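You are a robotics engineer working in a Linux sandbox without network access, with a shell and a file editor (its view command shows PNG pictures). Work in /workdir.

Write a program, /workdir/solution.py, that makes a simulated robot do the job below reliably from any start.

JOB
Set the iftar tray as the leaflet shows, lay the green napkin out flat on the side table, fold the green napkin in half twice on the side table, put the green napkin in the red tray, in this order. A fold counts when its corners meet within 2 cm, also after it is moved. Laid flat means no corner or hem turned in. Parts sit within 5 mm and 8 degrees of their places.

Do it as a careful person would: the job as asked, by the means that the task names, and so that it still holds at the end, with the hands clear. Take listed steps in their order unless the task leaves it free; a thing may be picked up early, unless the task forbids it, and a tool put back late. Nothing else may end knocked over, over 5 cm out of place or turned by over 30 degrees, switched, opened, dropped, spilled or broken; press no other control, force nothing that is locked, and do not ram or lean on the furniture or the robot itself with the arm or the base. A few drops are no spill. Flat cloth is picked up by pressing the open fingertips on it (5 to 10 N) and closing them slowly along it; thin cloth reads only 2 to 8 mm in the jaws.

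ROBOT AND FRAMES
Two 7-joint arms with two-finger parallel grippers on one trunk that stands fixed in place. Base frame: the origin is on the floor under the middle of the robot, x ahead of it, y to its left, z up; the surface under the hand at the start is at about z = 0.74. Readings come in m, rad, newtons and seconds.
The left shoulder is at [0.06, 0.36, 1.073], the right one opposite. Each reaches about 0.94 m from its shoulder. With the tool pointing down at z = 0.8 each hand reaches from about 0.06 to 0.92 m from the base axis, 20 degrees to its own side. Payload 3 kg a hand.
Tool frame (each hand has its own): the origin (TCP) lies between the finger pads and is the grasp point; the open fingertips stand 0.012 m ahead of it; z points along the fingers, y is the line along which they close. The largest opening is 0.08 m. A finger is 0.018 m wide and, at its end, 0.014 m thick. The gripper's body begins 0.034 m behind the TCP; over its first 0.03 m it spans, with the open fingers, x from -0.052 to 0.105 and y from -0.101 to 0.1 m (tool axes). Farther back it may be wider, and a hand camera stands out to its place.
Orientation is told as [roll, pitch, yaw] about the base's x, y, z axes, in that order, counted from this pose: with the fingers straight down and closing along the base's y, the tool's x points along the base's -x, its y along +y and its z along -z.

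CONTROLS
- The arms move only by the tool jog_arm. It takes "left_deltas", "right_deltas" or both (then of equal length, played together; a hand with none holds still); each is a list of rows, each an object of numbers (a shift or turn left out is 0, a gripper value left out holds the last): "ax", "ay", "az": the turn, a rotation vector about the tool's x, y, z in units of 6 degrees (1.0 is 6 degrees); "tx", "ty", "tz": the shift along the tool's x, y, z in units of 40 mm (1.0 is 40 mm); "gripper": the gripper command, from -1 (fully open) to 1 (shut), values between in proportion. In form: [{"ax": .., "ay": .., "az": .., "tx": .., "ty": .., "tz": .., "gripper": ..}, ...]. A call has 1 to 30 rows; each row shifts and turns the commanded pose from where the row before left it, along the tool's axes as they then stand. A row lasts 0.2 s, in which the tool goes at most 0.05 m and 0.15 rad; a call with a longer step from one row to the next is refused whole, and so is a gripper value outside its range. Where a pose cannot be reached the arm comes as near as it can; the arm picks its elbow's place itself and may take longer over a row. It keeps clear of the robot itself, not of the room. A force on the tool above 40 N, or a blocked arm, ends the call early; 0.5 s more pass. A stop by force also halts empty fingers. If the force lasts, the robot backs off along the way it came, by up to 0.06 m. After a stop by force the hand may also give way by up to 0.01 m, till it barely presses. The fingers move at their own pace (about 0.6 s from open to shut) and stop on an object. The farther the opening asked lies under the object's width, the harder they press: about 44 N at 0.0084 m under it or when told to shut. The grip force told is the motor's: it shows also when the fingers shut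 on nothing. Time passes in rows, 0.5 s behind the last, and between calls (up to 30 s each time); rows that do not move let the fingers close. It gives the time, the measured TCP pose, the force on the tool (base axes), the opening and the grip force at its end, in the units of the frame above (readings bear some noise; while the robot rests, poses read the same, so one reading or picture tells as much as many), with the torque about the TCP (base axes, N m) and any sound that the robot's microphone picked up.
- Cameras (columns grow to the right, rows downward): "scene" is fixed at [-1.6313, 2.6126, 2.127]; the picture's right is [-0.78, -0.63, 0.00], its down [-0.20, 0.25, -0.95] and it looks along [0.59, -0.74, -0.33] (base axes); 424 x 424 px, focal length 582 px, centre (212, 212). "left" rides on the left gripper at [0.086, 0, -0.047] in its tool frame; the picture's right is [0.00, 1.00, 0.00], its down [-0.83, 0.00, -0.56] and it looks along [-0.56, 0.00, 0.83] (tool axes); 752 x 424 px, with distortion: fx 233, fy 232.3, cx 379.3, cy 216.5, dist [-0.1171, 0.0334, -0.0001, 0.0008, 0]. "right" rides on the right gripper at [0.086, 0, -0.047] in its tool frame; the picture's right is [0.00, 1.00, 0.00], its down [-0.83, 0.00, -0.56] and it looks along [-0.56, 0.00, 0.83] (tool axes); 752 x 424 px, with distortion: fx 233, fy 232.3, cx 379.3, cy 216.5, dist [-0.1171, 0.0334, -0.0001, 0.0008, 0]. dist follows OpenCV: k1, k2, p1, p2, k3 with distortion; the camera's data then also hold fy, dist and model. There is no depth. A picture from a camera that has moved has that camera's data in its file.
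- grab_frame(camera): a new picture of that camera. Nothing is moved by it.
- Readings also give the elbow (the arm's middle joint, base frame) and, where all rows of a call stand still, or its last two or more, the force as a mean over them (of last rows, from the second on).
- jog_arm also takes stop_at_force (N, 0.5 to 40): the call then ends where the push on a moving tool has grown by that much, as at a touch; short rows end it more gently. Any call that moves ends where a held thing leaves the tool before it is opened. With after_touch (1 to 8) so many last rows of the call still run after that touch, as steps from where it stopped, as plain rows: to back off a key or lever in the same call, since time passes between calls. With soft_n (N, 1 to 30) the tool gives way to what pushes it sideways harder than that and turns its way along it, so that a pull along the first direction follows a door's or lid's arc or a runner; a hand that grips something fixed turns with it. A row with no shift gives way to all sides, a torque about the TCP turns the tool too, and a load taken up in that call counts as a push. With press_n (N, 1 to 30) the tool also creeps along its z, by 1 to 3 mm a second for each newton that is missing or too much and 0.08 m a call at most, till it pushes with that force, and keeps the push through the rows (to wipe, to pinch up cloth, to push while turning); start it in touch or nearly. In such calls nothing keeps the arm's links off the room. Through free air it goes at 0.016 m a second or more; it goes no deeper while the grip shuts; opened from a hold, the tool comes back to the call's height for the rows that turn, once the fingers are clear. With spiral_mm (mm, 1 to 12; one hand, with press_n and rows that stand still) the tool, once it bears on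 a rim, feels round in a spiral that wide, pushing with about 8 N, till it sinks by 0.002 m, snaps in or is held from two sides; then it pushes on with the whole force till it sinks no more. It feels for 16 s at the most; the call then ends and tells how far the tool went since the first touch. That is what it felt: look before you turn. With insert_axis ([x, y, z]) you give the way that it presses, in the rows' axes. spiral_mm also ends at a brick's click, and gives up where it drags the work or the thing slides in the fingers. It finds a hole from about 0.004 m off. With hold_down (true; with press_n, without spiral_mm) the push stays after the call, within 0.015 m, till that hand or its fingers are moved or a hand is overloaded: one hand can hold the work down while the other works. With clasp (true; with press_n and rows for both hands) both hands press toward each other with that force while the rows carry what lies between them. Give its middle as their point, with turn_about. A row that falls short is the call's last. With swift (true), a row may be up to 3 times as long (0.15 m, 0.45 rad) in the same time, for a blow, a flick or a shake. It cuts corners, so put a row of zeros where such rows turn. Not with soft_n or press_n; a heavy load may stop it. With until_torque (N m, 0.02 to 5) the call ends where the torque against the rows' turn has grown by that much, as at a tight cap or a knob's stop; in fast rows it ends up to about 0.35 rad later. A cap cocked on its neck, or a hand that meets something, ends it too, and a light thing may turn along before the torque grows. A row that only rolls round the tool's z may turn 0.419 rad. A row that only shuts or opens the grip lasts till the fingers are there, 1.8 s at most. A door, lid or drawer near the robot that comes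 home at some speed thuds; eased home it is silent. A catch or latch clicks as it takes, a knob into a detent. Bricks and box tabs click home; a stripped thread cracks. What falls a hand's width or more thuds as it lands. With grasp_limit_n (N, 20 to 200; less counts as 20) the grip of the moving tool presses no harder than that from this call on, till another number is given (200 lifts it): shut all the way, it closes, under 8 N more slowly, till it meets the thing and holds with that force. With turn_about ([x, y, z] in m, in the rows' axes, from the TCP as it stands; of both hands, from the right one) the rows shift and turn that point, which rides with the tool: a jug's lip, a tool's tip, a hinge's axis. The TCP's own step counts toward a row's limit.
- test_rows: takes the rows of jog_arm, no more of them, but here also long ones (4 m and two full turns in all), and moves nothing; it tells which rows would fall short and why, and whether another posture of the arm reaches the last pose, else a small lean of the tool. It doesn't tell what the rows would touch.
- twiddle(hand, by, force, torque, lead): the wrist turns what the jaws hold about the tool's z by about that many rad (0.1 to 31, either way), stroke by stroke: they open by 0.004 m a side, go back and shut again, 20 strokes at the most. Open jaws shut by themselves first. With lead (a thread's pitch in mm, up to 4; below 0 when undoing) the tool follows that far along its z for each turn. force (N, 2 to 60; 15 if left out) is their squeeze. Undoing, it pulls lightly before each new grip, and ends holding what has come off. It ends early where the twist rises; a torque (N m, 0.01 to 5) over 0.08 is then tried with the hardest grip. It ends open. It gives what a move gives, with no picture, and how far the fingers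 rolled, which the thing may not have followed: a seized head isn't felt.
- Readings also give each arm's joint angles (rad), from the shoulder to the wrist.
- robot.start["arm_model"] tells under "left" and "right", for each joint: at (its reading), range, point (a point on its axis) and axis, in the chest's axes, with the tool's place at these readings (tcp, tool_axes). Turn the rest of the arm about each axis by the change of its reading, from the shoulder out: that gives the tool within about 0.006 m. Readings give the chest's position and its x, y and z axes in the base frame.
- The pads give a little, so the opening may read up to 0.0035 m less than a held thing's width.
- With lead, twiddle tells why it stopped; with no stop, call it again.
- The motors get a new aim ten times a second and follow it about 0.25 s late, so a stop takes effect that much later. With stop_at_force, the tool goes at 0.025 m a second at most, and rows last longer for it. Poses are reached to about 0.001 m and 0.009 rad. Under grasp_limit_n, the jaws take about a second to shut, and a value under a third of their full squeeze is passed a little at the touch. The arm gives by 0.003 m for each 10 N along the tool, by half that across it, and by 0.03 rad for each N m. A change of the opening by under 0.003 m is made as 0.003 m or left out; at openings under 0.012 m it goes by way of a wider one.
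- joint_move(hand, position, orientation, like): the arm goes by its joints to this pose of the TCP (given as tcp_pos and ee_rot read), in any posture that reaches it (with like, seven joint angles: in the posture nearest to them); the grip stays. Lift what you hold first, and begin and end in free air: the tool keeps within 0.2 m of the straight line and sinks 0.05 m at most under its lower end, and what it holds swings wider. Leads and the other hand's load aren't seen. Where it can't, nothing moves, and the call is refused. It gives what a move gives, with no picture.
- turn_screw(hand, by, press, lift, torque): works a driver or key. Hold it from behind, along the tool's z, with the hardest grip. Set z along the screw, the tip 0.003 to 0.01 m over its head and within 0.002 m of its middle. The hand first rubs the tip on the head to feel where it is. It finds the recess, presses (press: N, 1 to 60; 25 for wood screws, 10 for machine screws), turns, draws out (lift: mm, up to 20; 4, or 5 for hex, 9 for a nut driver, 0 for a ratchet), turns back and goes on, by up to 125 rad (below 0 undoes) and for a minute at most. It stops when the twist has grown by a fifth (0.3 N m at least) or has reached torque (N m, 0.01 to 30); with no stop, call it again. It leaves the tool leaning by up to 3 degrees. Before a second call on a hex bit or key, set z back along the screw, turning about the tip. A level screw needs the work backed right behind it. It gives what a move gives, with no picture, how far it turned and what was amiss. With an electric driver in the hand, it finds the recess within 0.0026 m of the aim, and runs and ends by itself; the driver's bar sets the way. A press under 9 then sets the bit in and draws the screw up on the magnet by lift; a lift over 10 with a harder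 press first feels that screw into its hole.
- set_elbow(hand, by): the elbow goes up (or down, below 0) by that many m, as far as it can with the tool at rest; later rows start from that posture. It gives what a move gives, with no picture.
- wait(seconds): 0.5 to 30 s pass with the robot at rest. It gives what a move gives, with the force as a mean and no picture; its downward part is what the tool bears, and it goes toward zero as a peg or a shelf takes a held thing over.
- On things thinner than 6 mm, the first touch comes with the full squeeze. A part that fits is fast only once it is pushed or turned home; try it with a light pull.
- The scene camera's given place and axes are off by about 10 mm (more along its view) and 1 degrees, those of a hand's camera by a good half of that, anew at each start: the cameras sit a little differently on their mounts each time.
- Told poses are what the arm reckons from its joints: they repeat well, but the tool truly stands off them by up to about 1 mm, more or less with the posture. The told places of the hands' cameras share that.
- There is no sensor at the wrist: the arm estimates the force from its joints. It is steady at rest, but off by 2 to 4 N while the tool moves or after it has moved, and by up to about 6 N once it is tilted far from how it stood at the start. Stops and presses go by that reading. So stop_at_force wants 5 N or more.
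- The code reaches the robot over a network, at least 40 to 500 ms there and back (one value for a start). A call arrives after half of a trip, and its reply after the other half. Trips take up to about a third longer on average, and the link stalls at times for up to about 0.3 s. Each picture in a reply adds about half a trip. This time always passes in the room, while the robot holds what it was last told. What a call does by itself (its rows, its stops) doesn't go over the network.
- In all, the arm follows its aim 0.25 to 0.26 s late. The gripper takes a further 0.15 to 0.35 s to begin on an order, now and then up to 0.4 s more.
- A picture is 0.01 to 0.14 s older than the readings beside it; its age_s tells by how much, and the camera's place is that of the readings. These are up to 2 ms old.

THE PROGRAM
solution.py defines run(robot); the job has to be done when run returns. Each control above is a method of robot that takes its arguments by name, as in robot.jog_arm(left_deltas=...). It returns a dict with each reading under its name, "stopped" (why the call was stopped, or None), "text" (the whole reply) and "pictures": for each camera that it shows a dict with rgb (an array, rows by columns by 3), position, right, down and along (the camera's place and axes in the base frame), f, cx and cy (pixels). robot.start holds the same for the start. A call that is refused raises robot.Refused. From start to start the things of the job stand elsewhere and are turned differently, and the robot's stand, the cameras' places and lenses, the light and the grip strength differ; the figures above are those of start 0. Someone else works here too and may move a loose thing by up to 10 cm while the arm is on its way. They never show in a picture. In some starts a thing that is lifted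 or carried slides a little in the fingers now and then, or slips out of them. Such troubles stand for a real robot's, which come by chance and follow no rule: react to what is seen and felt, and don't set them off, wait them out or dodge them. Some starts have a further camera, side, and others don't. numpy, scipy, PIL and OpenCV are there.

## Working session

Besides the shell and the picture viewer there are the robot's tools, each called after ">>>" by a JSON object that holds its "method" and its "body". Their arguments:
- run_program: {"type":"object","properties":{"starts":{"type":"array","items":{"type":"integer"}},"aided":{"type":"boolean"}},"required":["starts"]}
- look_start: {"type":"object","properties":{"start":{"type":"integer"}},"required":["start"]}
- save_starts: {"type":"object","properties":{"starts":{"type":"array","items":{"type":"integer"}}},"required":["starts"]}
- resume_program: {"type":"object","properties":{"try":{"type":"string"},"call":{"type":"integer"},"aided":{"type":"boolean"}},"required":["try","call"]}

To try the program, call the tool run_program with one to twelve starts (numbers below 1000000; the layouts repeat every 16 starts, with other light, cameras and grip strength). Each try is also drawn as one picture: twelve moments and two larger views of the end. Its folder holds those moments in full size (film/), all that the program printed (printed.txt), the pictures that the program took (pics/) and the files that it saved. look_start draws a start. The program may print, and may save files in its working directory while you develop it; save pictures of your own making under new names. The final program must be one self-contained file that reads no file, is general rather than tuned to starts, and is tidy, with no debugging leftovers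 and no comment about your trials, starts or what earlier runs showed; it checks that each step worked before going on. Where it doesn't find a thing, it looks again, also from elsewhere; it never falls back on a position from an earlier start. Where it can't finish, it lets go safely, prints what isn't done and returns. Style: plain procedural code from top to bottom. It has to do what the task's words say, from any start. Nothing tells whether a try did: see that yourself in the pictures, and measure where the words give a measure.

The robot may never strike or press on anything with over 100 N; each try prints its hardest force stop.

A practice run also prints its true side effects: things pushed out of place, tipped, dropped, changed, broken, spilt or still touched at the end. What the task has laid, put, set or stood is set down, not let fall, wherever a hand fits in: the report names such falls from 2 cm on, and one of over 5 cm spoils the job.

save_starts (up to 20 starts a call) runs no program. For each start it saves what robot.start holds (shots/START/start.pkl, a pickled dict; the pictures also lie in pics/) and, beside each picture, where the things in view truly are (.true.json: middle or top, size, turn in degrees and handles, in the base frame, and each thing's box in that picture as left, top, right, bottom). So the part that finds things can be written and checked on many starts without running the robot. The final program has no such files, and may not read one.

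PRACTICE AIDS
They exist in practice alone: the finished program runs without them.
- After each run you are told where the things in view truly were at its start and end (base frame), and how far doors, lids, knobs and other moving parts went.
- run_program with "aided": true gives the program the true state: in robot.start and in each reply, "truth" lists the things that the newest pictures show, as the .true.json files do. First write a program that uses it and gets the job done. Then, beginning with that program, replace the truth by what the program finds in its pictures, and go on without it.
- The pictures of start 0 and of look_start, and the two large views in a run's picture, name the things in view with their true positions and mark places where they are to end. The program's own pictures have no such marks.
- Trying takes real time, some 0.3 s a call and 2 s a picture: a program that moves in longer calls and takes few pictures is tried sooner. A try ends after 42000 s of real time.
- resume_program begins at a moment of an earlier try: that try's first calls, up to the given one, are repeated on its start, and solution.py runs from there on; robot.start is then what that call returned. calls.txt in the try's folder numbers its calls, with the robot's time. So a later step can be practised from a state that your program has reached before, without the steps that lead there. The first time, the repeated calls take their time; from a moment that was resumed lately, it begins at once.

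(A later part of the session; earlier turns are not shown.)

```bash
cd /workdir; cat src/j_cloth.py
```

```text
# ---------------------------------------------------------------- handling cloth

NAPKIN_TURNS = 30     # how often the napkin is looked at and worked on, at most
PINCH_GAP = 0.04
PINCH_Z = TABLE_Z + TIP + 0.005
TOWARD_ROBOT = direction(180)
LEFTWARD = direction(90)
# Stances of a pair of hands: the yaw against their way and the pitch, of the left and of the right one.
FACING = ((90, -25), (-90, -20))
ALIKE = ((-90, 0), (-90, 0))
# Ways of drawing hanging cloth down onto the table: distance still to go, height, and the hands' roll.
FLAT_LAY = ((0.29, 0.32, 20), (0.25, 0.28, 20), (0.12, 0.13, 20), (0.03, 0.045, 20), (0.0, 0.03, 20))
HALF_LAY = ((0.23, 0.18, 25), (0.22, 0.15, 25), (0.18, 0.138, 25), (0.145, 0.128, 25), (0.1, 0.11, 25),
            (0.055, 0.08, 20), (0.02, 0.045, 12), (0.0, 0.028, 5))
# The folded napkin's way: part of the way to the tray and height; then distance beyond the middle of its place, and height.
BRUSH = ((0.15, 0.885), (0.35, 0.868), (0.55, 0.85), (0.75, 0.82), (1, 0.805))
OVER_RIM = ((-0.08, 0.805), (-0.03, 0.785), (0.03, 0.775), (0.048, 0.774))


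def holds_cloth(hand):
    return 0.0011 < gap(hand) < 0.012


def shut_on_cloth(hand):
    jog({hand: [{"gripper": grip_value(0.022)}, {"gripper": 1.0}, {}]}, grasp_limit_n=200)
    return holds_cloth(hand)


def hover(hand, place, axes):
    """Bring the open fingers over a place on the napkin, and make sure that it still lies under both."""
    travel(hand, (place + 0.05 * UP, axes), 0.86, PINCH_GAP)
    view = look(hand)
    tips = [raised(place[:2] + side * 0.027 * axes[:2, 1] + 0.007 * circle(8), place[2] - TIP) for side in (1, -1)]
    require(sample(cloth_pixels(view), project(view, tips)).mean(1).min() > 0.8, "the napkin is no longer where it was seen")


def pinch(poses):
    """Press the open fingertips on the cloth, close them along it and lift a little."""
    for hand in poses:
        hover(hand, *poses[hand])
    follow({hand: [(place + rise * UP, axes) for rise in (0.012, 0.005, 0.0)] for hand, (place, axes) in poses.items()}, step=0.015)
    closing = [{"gripper": grip_value(opening)} for opening in (0.033, 0.026, 0.019, 0.012, 0.0)]
    jog({hand: [{}] * 4 + closing + [{}] for hand in poses}, press_n=7, grasp_limit_n=200)
    follow({hand: [(place + 0.02 * UP, axes)] for hand, (place, axes) in poses.items()}, step=0.007)
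    require(all(holds_cloth(hand) for hand in poses), "the pinch took no cloth")


def rolled(axes, way, roll):
    """The axes with the wrist leaned along way."""
    return turn(np.cross(UP, at(way, 0)), roll) @ axes


def pair(middle, way, span, z, stance, roll=0.0):
    """Poses of both hands, span apart on a line across way."""
    return {hand: (at(middle - side * left_of(way) * span / 2, z), rolled(attitude(heading(way) + yaw, pitch), way, roll))
            for hand, side, (yaw, pitch) in zip(HANDS, (1, -1), stance)}


def laying(end, span, stance, profile):
    """The steps of both hands along a profile, with less roll where an upright hand's wrist would have to bend back too far."""
    steps = []
    for back, height, most in profile:
        for roll in np.linspace(most, 0, 11):
            poses = pair(end - back * TOWARD_ROBOT, TOWARD_ROBOT, span, TABLE_Z + height, stance, roll)
            if stance == FACING or all(wrist_of(hand, *poses[hand])[2] > -17 for hand in HANDS):
                break
        steps.append(poses)
    return steps


def free_around(points):
    """How far these places on the table keep from its edges, the tray and the leaflet."""
    front, left = S["table"]
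    beyond = np.vstack([np.abs(within(S["tray"], points)) - TRAY_HALF, np.abs(within(S["leaflet"], points) - [0, 0.1]) - [0.215, 0.1]])
    apart = np.linalg.norm(np.maximum(beyond, 0), axis=1) + np.minimum(beyond.max(1), 0)
    return min(points[:, 0].min() - front, left - points[:, 1].max(), apart.min())


def best_end(width, span, stance, profile):
    """Where beside the tray a lay of cloth of this width should end, to leave cloth and arms the most room."""
    swept = np.array(list(itertools.product(np.linspace(0, profile[0][0] + 0.01, 7), np.linspace(-width / 2, width / 2, 7))))

    def room(end):
        steps = laying(end, span, stance, (profile[0], profile[-1])) + [pair(end + [0.05, 0], TOWARD_ROBOT, 0.24, PINCH_Z, ALIKE)]
        reach = min(reach_margin(hand, *poses[hand]) for poses in steps for hand in HANDS)
        return min(free_around(end + swept), reach + 0.015, 0.04) + 0.1 * reach - 0.05 * end[1]

    def passes_tray(end):
        low = np.linspace(profile[-1], np.add(profile[-1], (0.18, 0, 0)), 7)
        return all(clearance(*poses["right"], PINCH_GAP) > 0.012 for poses in laying(end, span + 0.04, stance, low))

    ends = sorted(plan_grid([0.25, S["tray"][1] + 0.2], [0.46, S["tray"][1] + 0.46], 0.0125).reshape(-1, 2), key=room, reverse=True)
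    return next(filter(passes_tray, ends), ends[0])


def flat_end():
    return best_end(0.32, 0.267, FACING, FLAT_LAY)


def let_go(hand, opening, shift):
    """Open the fingers a little, draw them off the cloth by shift, and rise."""
    set_fingers(hand, opening)
    place, axes = pose(hand)
    follow({hand: [(place + at(shift, 0.03), axes), (place + at(shift, 0.05), axes), in_reach(hand, at(place, 0.96), axes)]}, step=0.025)


# ---------------------------------------------------------------- spreading the napkin

HANGING = np.array([0.5, 0.18])       # where both hands can work on the napkin in the air
HANGING_Z = 1.36
WATCHING = at(HANGING + [0.03, -0.2], 1.12), attitude(100, -65)      # the right hand's pose for looking at it there


def grips_on(hand, napkin):
    """Poses in which the hand can pinch the napkin near a corner, with both fingertips well on the cloth and off the tray's rim."""
    for corner, diagonal in corners_of(napkin):
        for (along, inward), side in itertools.product(((0.06, 0.03), (0.06, 0.06), (0.09, 0.03), (0.09, 0.06)), (1, -1)):
            hem, across = direction(diagonal - 45 * side), direction(diagonal + 45 * side)
            xy = corner + (along - 0.003) * hem + (inward - 0.003) * across
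            tips = xy + np.outer([-0.027, 0.027], hem)
            in_tray = (np.abs(within(S["tray"], tips)) < TRAY_HALF - 0.025).all()
            if min(depth_in(napkin, tip) for tip in tips) > 0.014 and (in_tray or free_around(tips) > 0.025):
                place = at(xy, PINCH_Z + in_tray * (TRAY_Z - TABLE_Z))
                poses = ((place, attitude(heading(across) + more, pitch)) for pitch in (0, -12, 12, -22, 22) for more in (0, 180))
                yield from itertools.islice((p for p in poses if reach_margin(hand, *p) > 0.005 and clearance(*p, PINCH_GAP) > 0.008), 1)


def lift_napkin(hand, napkin, skip):
    """Pinch the napkin and lift it till it hangs. Tells whether this hand had room for that."""
    grips = list(itertools.islice(grips_on(hand, napkin), 6))
    if not grips:
        return False
    place, axes = grips[skip % len(grips)]
    park(other(hand))
    pinch({hand: (place, axes)})
    clear = place[:2] + 0.4 * (napkin["middle"] - place[:2])
    follow({hand: [in_reach(hand, at(clear, 0.95), axes), in_reach(hand, at(clear, 1.15), attitude(60 if hand == "right" else -60, -30))]})
    require(holds_cloth(hand), "the napkin slipped out")
    return True


def fingers_up(twist, pitch=-160):
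    return axes_of([twist, *angles_of("left", attitude(-110, pitch))[1:]])


def take_lowest_corner():
    """Take the hanging napkin's lowest corner with the left hand, and let it hang from that."""
    follow({"right": [(at(HANGING, 1.28), attitude(60, -45)), (at(HANGING, 1.55), attitude(60, -70))]})
    beside, below = at(HANGING + [0.06, 0.2], 1.2), at(HANGING + [0.05, 0.045], 1.165)
    follow({"left": [(beside + [-0.05, 0.1, 0], attitude(-110, -50)), (beside, attitude(-110, -100))]}, opening=MAX_GAP)
    views = [look("left")]
    for twist in (-170, -110, -50, 10):
        move("left", below + 0.07 * at(unit(fingers_up(twist)[:2, 0]), 0), fingers_up(twist))
        views.append(look("left"))
    found = lowest_tip(views, pose("right")[0] + [0.02, 0.02, 0])
    require(found and found[0][2] < 1.3, "no corner of the napkin hangs free")
    tip, way, plane = found
    twist = min(range(-140, 40, 3), key=lambda a: abs(fingers_up(a)[:2, 1] @ direction(plane)))
    follow({"left": [(tip - 0.045 * UP, fingers_up(twist)), (tip + 0.02 * way, fingers_up(twist))]}, step=0.03)
    require(shut_on_cloth("left"), "the left hand missed the corner")
    level = pose("right")[1]
    follow({"left": [(at(HANGING + [0, 0.12], 1.27), fingers_up(twist, -90)), (at(HANGING + [0, 0.12], 1.33), attitude(-65))],
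            "right": [(at(HANGING - [0, 0.06], 1.43), level), (at(HANGING - [0, 0.13], 1.33), level)]}, step=0.03)
    set_fingers("right", MAX_GAP)
    follow({"right": [(at(HANGING - [0, 0.3], 1.33), level), (at(HANGING + [0.03, -0.25], 1.1), attitude(100, -60)), WATCHING]})


def turn_and_watch(yaws):
    """Turn the hanging napkin before the right camera. Gives the views as if the camera had gone round it."""
    views = []
    for yaw in yaws:
        follow({"left": [(at(HANGING, HANGING_Z), attitude(yaw))] * (3 if views else 10)})
        view = look("right")
        clear_pixels(view)
        back = turn(UP, -angles_of("left", pose("left")[1])[0])
        views.append(dict(view, tool=(back @ (view["tool"][0] - pose("left")[0]), back @ view["tool"][1])))
    return views


def take_side_corner():
    """Take a corner next to the one that the left hand holds with the right hand."""
    for _ in range(2):
        worth, corner, wing = wing_in(turn_and_watch(range(-205, 71, 25)))
        require(worth > 1.35, "no side corner of the napkin hangs free")
        twist = heading(corner) + wrap(heading(-wing) - heading(corner))
        yaw = np.clip(-80 - twist + 10 * np.sign(twist), -220, 88)
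        follow({"left": [(at(HANGING, HANGING_Z), attitude(yaw))] * 8})
        place = pose("left")[0] + turn(UP, yaw) @ (corner + 0.015 * wing - 0.016 * unit(corner))
        axes = attitude(100, -100)
        before = place - 0.08 * at(direction(100 + np.clip(wrap(heading(wing) + yaw - 100), -30, 30) / 2), 0)
        move("right", before, axes, opening=0.05)
        move("right", place, axes, step=0.02)
        if shut_on_cloth("right"):
            return
        follow({"right": [(before, axes), WATCHING]}, opening=MAX_GAP)
    raise RuntimeError("the right hand missed the side corner")


def lay_flat():
    """Stretch the hem between the two hands, and draw the napkin down onto the table behind it."""
    (top, axes), low = pose("left"), pose("right")[0]
    span, yaw = np.linalg.norm(top - low), angles_of("left", axes)[0]
    steps, end = [], flat_end()
    for part in np.linspace(0, 1, 7)[1:]:
        middle = (1 - part) * (top + low) / 2 + part * np.array([0.54, end[1], 1.14])
        half = unit((1 - part) * unit(top - low) + [0, part, 0]) * span / 2
        steps.append({"left": (middle + half, axes_of([yaw + part * (-90 - yaw), -25 * part, 0])),
                      "right": (middle - half, attitude(100 - 10 * part, -100 + 80 * part))})
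    follow(by_hand(steps))
    require(all(holds_cloth(hand) for hand in HANDS), "a corner slipped out")
    follow(by_hand(laying(end, span, FACING, FLAT_LAY)), step=0.023)
    jog({hand: [{"gripper": grip_value(0.06)}] for hand in HANDS})
    follow(by_hand(laying(end, span + 0.05, FACING, ((-0.015, 0.06, 20), (-0.015, 0.08, 20), (0.05, 0.14, 0), (0.05, 0.24, 0)))), step=0.03)


def trail_down(hand):
    """Lay the napkin that hangs from this hand on the table, its lowest corner trailing, and let it go."""
    axes = attitude(-60 if hand == "left" else 60)
    way = direction(200)
    end = flat_end() - [0, 0.04]
    if pose(hand)[0][2] > 0.95:
        profile = ((0.3, 1.17), (0.3, 1.12), (0.16, 0.92), (0.04, 0.79), (0.0, 0.768))
        follow({hand: [in_reach(hand, at(end - back * way, z), axes) for back, z in profile]}, step=0.04)
    else:
        move(hand, at(pose(hand)[0], 0.775), step=0.025)
    let_go(hand, 0.06, 0.015 * way)


def spread(napkin, skip):
    """Lay the napkin out flat, or else bring it where the right hand can take it."""
    if lift_napkin("right", napkin, skip):
        take_lowest_corner()
        take_side_corner()
        lay_flat()
    else:
        require(lift_napkin("left", napkin, skip), "there is no room to pinch the napkin")
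        trail_down("left")


# ---------------------------------------------------------------- folding the napkin, and putting it in the tray

def fold_line(napkin, ends, way):
    """Middle, way and span for a pair of hands on the napkin's middle line, the left hand near ends[0]."""
    left, right = (halfway(napkin, xy, way) for xy in ends)
    return (left + right) / 2, left_of(unit(left - right)), np.linalg.norm(left - right)


def fold_once(napkin):
    """Pinch the middle line, lift it till both halves hang together, and lay them down."""
    edge, way, width = edge_toward(napkin, TOWARD_ROBOT)
    middle, way, span = fold_line(napkin, edge - way * width / 2 + np.outer([-0.12, 0.12], left_of(way)), way)
    end = best_end(0.31, span, ALIKE, HALF_LAY)
    pinch(pair(middle, way, span, PINCH_Z, ALIKE))
    follow(by_hand([pair(middle, way, span, 0.92, ALIKE, 10)] + laying(end, span, ALIKE, HALF_LAY)), step=0.023)
    require(all(holds_cloth(hand) for hand in HANDS), "the fold slipped out")


def fold_again():
    """Carry the left hand's end of the folded edge in an arc over the napkin, to where the right hand let go of the other."""
    middle, radius = (pose("left")[0] + pose("right")[0]) / 2, np.linalg.norm(pose("left")[0] - pose("right")[0]) / 2
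    let_go("right", 0.02, 0.004 * TOWARD_ROBOT)
    park("right")
    path = []
    for angle in range(10, 181, 10):
        rise = np.interp(angle, [0, 30, 80, 140, 180], [0, 0.053, 0.08, 0.045, 0])
        path.append((middle + at(np.sqrt(radius ** 2 - rise ** 2) * direction(90 - angle), rise), attitude(90 - angle)))
    follow({"left": path}, step=0.02)
    let_go("left", 0.02, 0.004 * TOWARD_ROBOT)


def slide_over_edge(napkin):
    """Press the fingertips on the folded napkin and slide it till the crease of its second fold juts over the table's edge."""
    edge, outward, width = edge_toward(napkin, LEFTWARD)
    start = edge - outward * width / 2
    goal = np.array([np.clip(start[0], 0.45, 0.55), S["table"][1] + 0.03 - width / 2])
    path = [(at(start + part * (goal - start), PINCH_Z), attitude(-45 + part * (90 - heading(outward)))) for part in np.linspace(0, 1, 16)]
    hover("left", *path[0])
    move("left", *path[0], step=0.015)
    require(not jog({"left": [{}] * 5 + [row_between(a, b) for a, b in zip(path, path[1:])]}, press_n=7), "the napkin did not slide")
    let_go("left", PINCH_GAP, (0, 0))


def take_crease():
    """Raise the jutting crease on one finger, take all its layers by their faces, and lift the napkin till it hangs."""
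    x = pose("left")[0][0]

    def beside(out, z, roll=75):
        return np.array([x, S["table"][1] + out, z]), rolled(attitude(0), LEFTWARD, roll)

    follow({"left": [beside(0.06, 0.85)]}, opening=0.07)
    follow({"left": [beside(0.06, 0.733), beside(0.009, 0.733), beside(0.011, 0.772)]}, step=0.015)
    jog({"left": [{"gripper": grip_value(opening)} for opening in (0.055, 0.04)]})
    require(shut_on_cloth("left"), "the fingers missed the crease")
    follow({"left": [beside(0.0, 0.82, 50), beside(-0.04, 0.87, 20), beside(-0.08, 0.92, 0)]}, step=0.024)


def way_into_tray(start):
    """Poses that draw the hanging napkin along the table and over the rim into the tray's free end, clear of the parts; and their way."""
    way = min((direction(S["tray"][2] + more) for more in (0, 90, 180)), key=lambda w: w[1])
    for aside, roll in itertools.product((0, -0.01, -0.018), (15, 5)):
        middle = placed(S["tray"], FREE_END + [aside, -0.003])
        places = [at(start + part * (middle - 0.2 * way - start), z) for part, z in BRUSH]
        places += [at(middle + along * way, z) for along, z in OVER_RIM]
        path = [in_reach("left", place, rolled(attitude(heading(way) + 90), way, roll)) for place in places]
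        if min(clearance(place + ahead * at(way, 0), axes, 0.02, ("tray",)) for place, axes in path for ahead in (0, 0.012)) > 0.008:
            return path, way
    raise RuntimeError("the hand finds no way into the tray")


def put_in_tray(napkin):
    """Take the folded napkin by its crease and draw it into the tray: the drag keeps its layers together."""
    slide_over_edge(napkin)
    take_crease()
    path, way = way_into_tray(pose("left")[0][:2])
    follow({"left": path}, step=0.02)
    let_go("left", 0.02, 0.012 * way)


def free_the_hands():
    """After a step on the napkin broke off: put down what is held, and take both hands away."""
    holding = [hand for hand in HANDS if holds_cloth(hand)]
    if len(holding) == 2 and pose("left")[0][2] < 0.95:
        attempt(follow, {hand: [(at(pose(hand)[0], 0.78), pose(hand)[1])] for hand in HANDS}, step=0.025)
        holding = []
    empty = [hand for hand in HANDS if hand not in holding[:1]]
    for hand in empty:
        if pose(hand)[0][2] < 0.765:
            attempt(move, hand, at(pose(hand)[0], 0.77), step=0.015)
        set_fingers(hand, 0.05)
    attempt(follow, {hand: [(pose(hand)[0] - 0.06 * pose(hand)[1][:, 2], pose(hand)[1])] for hand in empty})
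    for hand in empty:
        attempt(park, hand)
    for hand in holding[:1]:
        attempt(trail_down, hand)


def see_to_napkin(done):
    """Look at the napkin and do what comes next with it, till it lies folded in the tray. Keeps account in done."""
    spreads, mishaps = 0, 0
    middle = flat_end() + [0.13, -0.05]
    for _ in range(NAPKIN_TURNS):
        try:
            park("right")
            napkin = see_napkin(middle)
            middle = flat_end() + [0.13, 0]
            done -= {FOLD}
            if LAY in done and lies_folded(napkin) and mishaps < 3:
                done.add(FOLD)
                if (np.abs(within(S["tray"], napkin["outline"])) < TRAY_HALF).all():
                    done.add(PUT)
                    return
                put_in_tray(napkin)
                middle = placed(S["tray"], FREE_END)
            elif lies_flat(napkin) and mishaps < 3:
                done.add(LAY)
                fold_once(napkin)
                fold_again()
            else:
                spreads, mishaps = spreads + 1, 0
                spread(napkin, (spreads - 1) // 2)
        except (RuntimeError, S["robot"].Refused) as trouble:
            print(f"A step with the napkin broke off: {trouble}.")
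            mishaps += 1
            free_the_hands()
```

```bash
cd /workdir; cat src/h_napkin.py src/i_air.py src/k_run.py
```

```text
# ---------------------------------------------------------------- seeing the napkin

NAPKIN = 0.30
CHECK = 0.029         # from stripe to stripe of its pattern; a stripe runs along each hem
CLOTH_CELL = 0.001


def napkin_in(view, middle, z):
    """The napkin's outline (counter-clockwise from above) and the plan it was taken from, or None."""
    grid = plan_grid(middle - 0.36, middle + 0.36, CLOTH_CELL)
    rgb, valid = plan_of(view, grid, z)
    red, green, blue = np.moveaxis(cv2.GaussianBlur(rgb, (0, 0), 0.8), -1, 0)
    greenness = (green - red) / (green + 15)
    plain = np.median(greenness[valid & (np.abs(greenness) < 0.2)])
    mask = ((greenness > plain + 0.12) & (green > blue) & valid).astype(np.uint8)
    mask &= cv2.dilate(cv2.erode((greenness > plain + 0.22).astype(np.uint8), np.ones((5, 5))), np.ones((41, 41)))
    mask = cv2.morphologyEx(mask, cv2.MORPH_OPEN, np.ones((3, 3)))
    mask = cv2.morphologyEx(mask, cv2.MORPH_CLOSE, cv2.getStructuringElement(cv2.MORPH_ELLIPSE, (21, 21)))
    contour = max(cv2.findContours(mask, cv2.RETR_EXTERNAL, cv2.CHAIN_APPROX_NONE)[0], key=cv2.contourArea, default=None)
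    if contour is None or cv2.contourArea(contour) * CLOTH_CELL ** 2 < 0.004:
        return None
    filled = cv2.fillPoly(np.zeros_like(mask), [contour], 1)
    outline = grid[contour[:, 0, 1], contour[:, 0, 0]]
    if cv2.contourArea(outline.astype(np.float32), oriented=True) < 0:
        outline = outline[::-1]
    hidden = cv2.erode(valid.astype(np.uint8), np.ones((7, 7)), borderValue=0) == 0
    return {"outline": outline, "middle": grid[filled > 0].mean(0), "area": filled.sum() * CLOTH_CELL ** 2,
            "whole": not (hidden & (filled > 0)).any(), "origin": grid[0, 0], "light": np.log(rgb[..., 0] + 20)}


def weave_at(napkin, xy):
    """The checked pattern round xy as a complex number: its clearness, and four times its heading."""
    cells = (xy + plan_grid([-0.02, -0.02], [0.02, 0.02], CLOTH_CELL) - napkin["origin"]) / CLOTH_CELL
    light = cv2.GaussianBlur(sample(napkin["light"], cells[..., ::-1]), (0, 0), 1.2)
    slope = np.gradient(light, axis=0) + 1j * np.gradient(light, axis=1)
    return (np.abs(slope) ** 2 * np.exp(4j * np.angle(slope))).sum() / ((np.abs(slope) ** 2).sum() + 1e-9)


def depth_in(napkin, xy):
    """How far xy lies inside the outline."""
    return cv2.pointPolygonTest(napkin["outline"].astype(np.float32), tuple(map(float, xy)), True)


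def corners_of(napkin):
    """Tips of the outline, those most like a flat corner first, each with the heading of its diagonal."""
    outline, tips = napkin["outline"], []
    for i in range(0, len(outline), 2):
        sides = unit(outline[(i + 40) % len(outline)] - outline[i]), unit(outline[i - 40] - outline[i])
        inward = left_of(unit(sides[0] - sides[1]))
        if inward @ sides[0] > 0.3:
            weave = -weave_at(napkin, outline[i] + 0.04 * inward) * np.exp(-4j * np.radians(heading(inward)))
            tips.append((inward @ sides[0], weave, outline[i], heading(inward) + np.angle(weave, deg=True) / 4))
    tips = [tip for tip in tips if all(tip[0] >= other[0] or np.linalg.norm(tip[2] - other[2]) > 0.03 for other in tips)]
    return [tip[2:] for tip in sorted(tips, key=lambda tip: abs(tip[0] - 0.7) - tip[1].real)]


def rectangle_of(napkin):
    """The least rectangle round the outline: its frame, its sides, and how far the outline stays from its corners."""
    centre, sides, angle = cv2.minAreaRect((napkin["outline"] / CLOTH_CELL).astype(np.float32))
    frame, sides = np.r_[np.array(centre) * CLOTH_CELL, angle], np.array(sides) * CLOTH_CELL
    if sides[0] < sides[1]:
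        frame[2], sides = angle - 90, sides[::-1]
    corners = placed(frame, np.array([[1, 1], [-1, 1], [-1, -1], [1, -1]]) * sides / 2)
    return frame, sides, np.linalg.norm(napkin["outline"][:, None] - corners, axis=2).min(0)


def bluntness(napkin):
    """The width of the bluntest corner just behind its tip: a corner that is turned in ends broad."""
    local = within(rectangle_of(napkin)[0] + [0, 0, 45], napkin["outline"])
    return max(np.ptp(across[along > along.max() - 0.004]) for along, across in (local.T, -local.T, local.T[::-1], -local.T[::-1]))


def lies_flat(napkin):
    _, sides, missing = rectangle_of(napkin)
    return sides.min() > NAPKIN - 0.008 and missing.max() < 0.022 and napkin["area"] > 0.94 * NAPKIN ** 2 and bluntness(napkin) < 0.032


def lies_folded(napkin):
    """Whether the napkin fills a square of half its side: layers that do not meet would make it larger or cut its corners."""
    _, sides, missing = rectangle_of(napkin)
    return np.abs(sides - NAPKIN / 2).max() < 0.011 and missing.max() < 0.015


def edge_toward(napkin, way):
    """The middle of the napkin's side that faces this way, its outward direction, and how far off the other side is."""
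    frame, sides, _ = rectangle_of(napkin)
    quarter = round((heading(way) - frame[2]) / 90)
    outward = direction(frame[2] + 90 * quarter)
    return frame[:2] + outward * sides[quarter % 2] / 2, outward, sides[quarter % 2]


def halfway(napkin, xy, way):
    """The napkin's middle on the line through xy along way, from its outline and its middle stripe."""
    local = within(np.r_[xy, heading(way)], napkin["outline"])
    ends = local[np.abs(local[:, 1]) < 0.004, 0]
    middle = (ends.min() + ends.max()) / 2
    strip = plan_grid([-1.5 * CHECK, -0.008], [1.5 * CHECK, 0.008], CLOTH_CELL)
    cells = (placed(np.r_[xy + middle * way, heading(way)], strip) - napkin["origin"]) / CLOTH_CELL
    light = sample(napkin["light"], cells[..., ::-1]).mean(1)
    stripe = np.angle((light - light.mean()) @ np.exp(2j * np.pi * strip[:, 0, 0] / CHECK)) * CHECK / (2 * np.pi)
    return xy + (middle + 0.6 * stripe) * way


def see_napkin(middle):
    """Look down on the napkin with the left camera, from new places until it is wholly in the picture."""
    napkin, axes = None, attitude(-90, 18)
    for aside in ([0, 0], [0, 0.15], [0.15, 0], [-0.15, 0], [0, -0.15], [0, -0.3]):
        spot = napkin["middle"] if napkin else middle + aside
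        camera = at(np.clip(spot, [0.36, -0.3], [0.62, 0.7]) + 0.04 * axes[:2, 0], 1.1)
        travel("left", in_reach("left", camera - axes @ CAMERA_PLACE, axes), 0.9)
        napkin = napkin_in(look("left"), spot, surface_z(spot) + 0.002)
        if napkin and napkin["whole"]:
            break
    require(napkin, "the napkin is not to be seen")
    return napkin


# ---------------------------------------------------------------- seeing the hanging napkin

def cloth_pixels(view):
    """1 where the picture shows the napkin."""
    if "cloth" not in view:
        red, green, blue = np.moveaxis(cv2.GaussianBlur(view["rgb"].astype(np.float32), (0, 0), 0.8), -1, 0)
        greenness = (green - red) / (green + 15)
        plain = np.median(greenness[np.abs(greenness) < 0.15])
        mask = ((greenness > plain + 0.14) & (green > 1.08 * blue)).astype(np.uint8)
        mask = cv2.morphologyEx(mask, cv2.MORPH_OPEN, np.ones((2, 2)))
        mask = cv2.morphologyEx(mask, cv2.MORPH_CLOSE, cv2.getStructuringElement(cv2.MORPH_ELLIPSE, (21, 21)))
        view["cloth"] = cv2.fillPoly(mask, cv2.findContours(mask, cv2.RETR_EXTERNAL, cv2.CHAIN_APPROX_SIMPLE)[0], 1)
        view["paleness"] = -greenness
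        view["off_cloth"] = ndimage.distance_transform_edt(1 - view["cloth"]).astype(np.float32) * clear_pixels(view)
    return view["cloth"]


def off_cloth(views, points):
    """How far each point lies outside the napkin's outline in the view that shows it farthest out, in metres."""
    points = np.asarray(points)
    rows = np.resize(points.reshape(-1, 3), (points.size // 3000 + 1, 1000, 3))
    farthest = 0
    for view in views:
        cloth_pixels(view)
        depth = (rows - camera_pose(view)[0]) @ camera_pose(view)[1][:, 2]
        farthest = np.maximum(farthest, sample(view["off_cloth"], project(view, rows)) * depth / view["f"])
    return farthest.ravel()[:points.size // 3].reshape(points.shape[:-1])


def hull_of(views, low, high, cell):
    """The points of a box that no view shows to be free of cloth."""
    points = np.stack(np.meshgrid(*(np.arange(a, b, cell) for a, b in zip(low, high)), indexing="ij"), -1).reshape(-1, 3)
    for view in views:
        points = points[off_cloth([view], points) < 0.004] if len(points) else points
    shown = sum(sample(cloth_pixels(view), project(view, points[:32000, None]))[:, 0] for view in views) if len(points) else 0
    return points[:32000][shown > len(views) / 2].reshape(-1, 3)


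def wing_axes(places):
    """Corners under a hand at the origin, with the ways up their hems and along their wings.

    A place is x, y, the distance from the hand, the wing's heading, and the hem's slant within the wing."""
    corners = np.column_stack([places[:, :2], -np.sqrt(places[:, 2] ** 2 - (places[:, :2] ** 2).sum(1))])
    wings = raised(direction(places[:, 3]).T, 0)
    ups = -corners / places[:, 2:3] + places[:, 4:5] * wings
    ups /= np.linalg.norm(ups, axis=1, keepdims=True)
    wings -= ups * (wings * ups).sum(1, keepdims=True)
    return corners, ups, wings / np.linalg.norm(wings, axis=1, keepdims=True)


def corner_match(views, places):
    """How well the views show at each place both sets of stripes, ending as they do at a corner."""
    corners, ups, wings = wing_axes(places)
    up, along = 0.005 + CHECK / 4 * np.arange(-4, 10), 0.005 + CHECK / 4 * np.arange(-4, 7)
    points = corners[:, None, None] + up[:, None, None] * ups[:, None, None] + along[:, None] * wings[:, None, None]
    stripes = np.array([3.0, -1, -1, -1] * 3)
    match = 0
    for view in views:
        pixels = project(view, points.reshape(len(places), -1, 3))
        pale = sample(view["paleness"], pixels).reshape(points.shape[:3])
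        spread = pale[:, 4:, 4:].std((1, 2)) + 0.02
        fit = 1
        for rows in (pale, pale.swapaxes(1, 2)):
            pattern = stripes[:rows.shape[1] - 4] - stripes[:rows.shape[1] - 4].mean()
            strength = pattern @ rows[:, 4:] / (len(pattern) * pattern.std())
            fit = fit * np.maximum(strength[:, 5:8].mean(1) - np.maximum(strength[:, :3].mean(1), 0), 0) / spread
        match = match + fit
    return match


def wing_in(views):
    """The freest side corner of a napkin that hangs by a corner from the origin: worth, place and way along its wing."""
    def outside(places, up, along):
        corners, ups, wings = wing_axes(places)
        return off_cloth(views, corners + up * ups + along * wings)

    def worth(places):
        free = np.minimum(outside(places, 0.02, -0.012), outside(places, -0.012, 0.005))
        edged = np.clip(free / 0.01, 0, 1) * (outside(places, 0.012, 0.012) < 0.005)
        return edged * corner_match(views, places)

    across = np.arange(-0.12, 0.12, 0.004)
    places = np.stack(np.meshgrid(across, across, 0.258, np.arange(0, 360, 15.0), 0), -1).reshape(-1, 5)
    places = places[outside(places, 0.005, 0.008) < 0.005]
    places = places[(outside(places, 0.005, 0.04) < 0.008) & (outside(places, 0.01, -0.012) > 0.003)]
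    places = np.vstack([places + [0, 0, more, 0, 0] for more in np.arange(0, 0.045, 0.004)])
    places = places[(outside(places, 0.012, 0.012) < 0.005) & (outside(places, -0.012, 0.005) > 0.002)][:30000]
    if not len(places):
        return 0.0, None, None
    chance = np.random.default_rng(0)
    for keep, scatter in ((200, 1.0), (60, 0.7), (20, 0.4)):
        places = places[np.argsort(-worth(places))[:keep]]
        steps = chance.normal(size=(25 * len(places), 5)) * [0.0025, 0.0025, 0.0025, 8, 0.08]
        places = np.vstack([places, np.repeat(places, 25, 0) + scatter * steps])
    best = places[[worth(places).argmax()]]
    corners, _, wings = wing_axes(best)
    return worth(best)[0], corners[0], wings[0]


def lowest_tip(views, top):
    """The lowest corner of the napkin that hangs from top, the way from it into the cloth and its plane's heading, or None."""
    hull = hull_of(views, top - [0.15, 0.15, 0.46], top + [0.15, 0.15, -0.12], 0.006)
    if len(hull) < 50:
        return None
    tip = hull[hull[:, 2] < hull[:, 2].min() + 0.01].mean(0)
    for _ in range(2):
        way = unit(hull[np.linalg.norm(hull - tip, axis=1) < 0.06].mean(0) - tip)
        ends = []
        for view in views:
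            here, beyond = project(view, [tip, tip - 0.01 * way])
            pixels = np.argwhere(cloth_pixels(view))[:, ::-1] - here
            ends.append(here + pixels[(pixels @ unit(beyond - here) - 0.6 * np.linalg.norm(pixels, axis=1)).argmax()])
        tip = least_squares(lambda p: np.ravel([project(view, p) for view in views]) - np.ravel(ends), tip, loss="cauchy", f_scale=4).x
    section = hull[np.abs(np.linalg.norm(hull - tip, axis=1) - 0.04) < 0.008]
    if len(section) < 5:
        return None
    way = unit(section.mean(0) - tip)
    return tip - 0.006 * way, way, heading(np.linalg.eigh(np.cov(section[:, :2].T))[1][:, 1])


# ---------------------------------------------------------------- the job

def run(robot):
    S.clear()
    S.update(robot=robot, reading=robot.start, mount={hand: np.zeros(6) for hand in HANDS},
             obstacles={}, wall=-1.0, table=(0.0, 1.0), held=None, loose=[], set=[])
    done = set()
    if any(attempt(look_round) for _ in range(3)) and set_tray():
        done.add(SET)
        see_to_napkin(done)
        for hand in HANDS:
            attempt(park, hand)
    for step in (SET, LAY, FOLD, PUT):
        print(f"{'Done' if step in done else 'NOT done'}: {step}.")
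```

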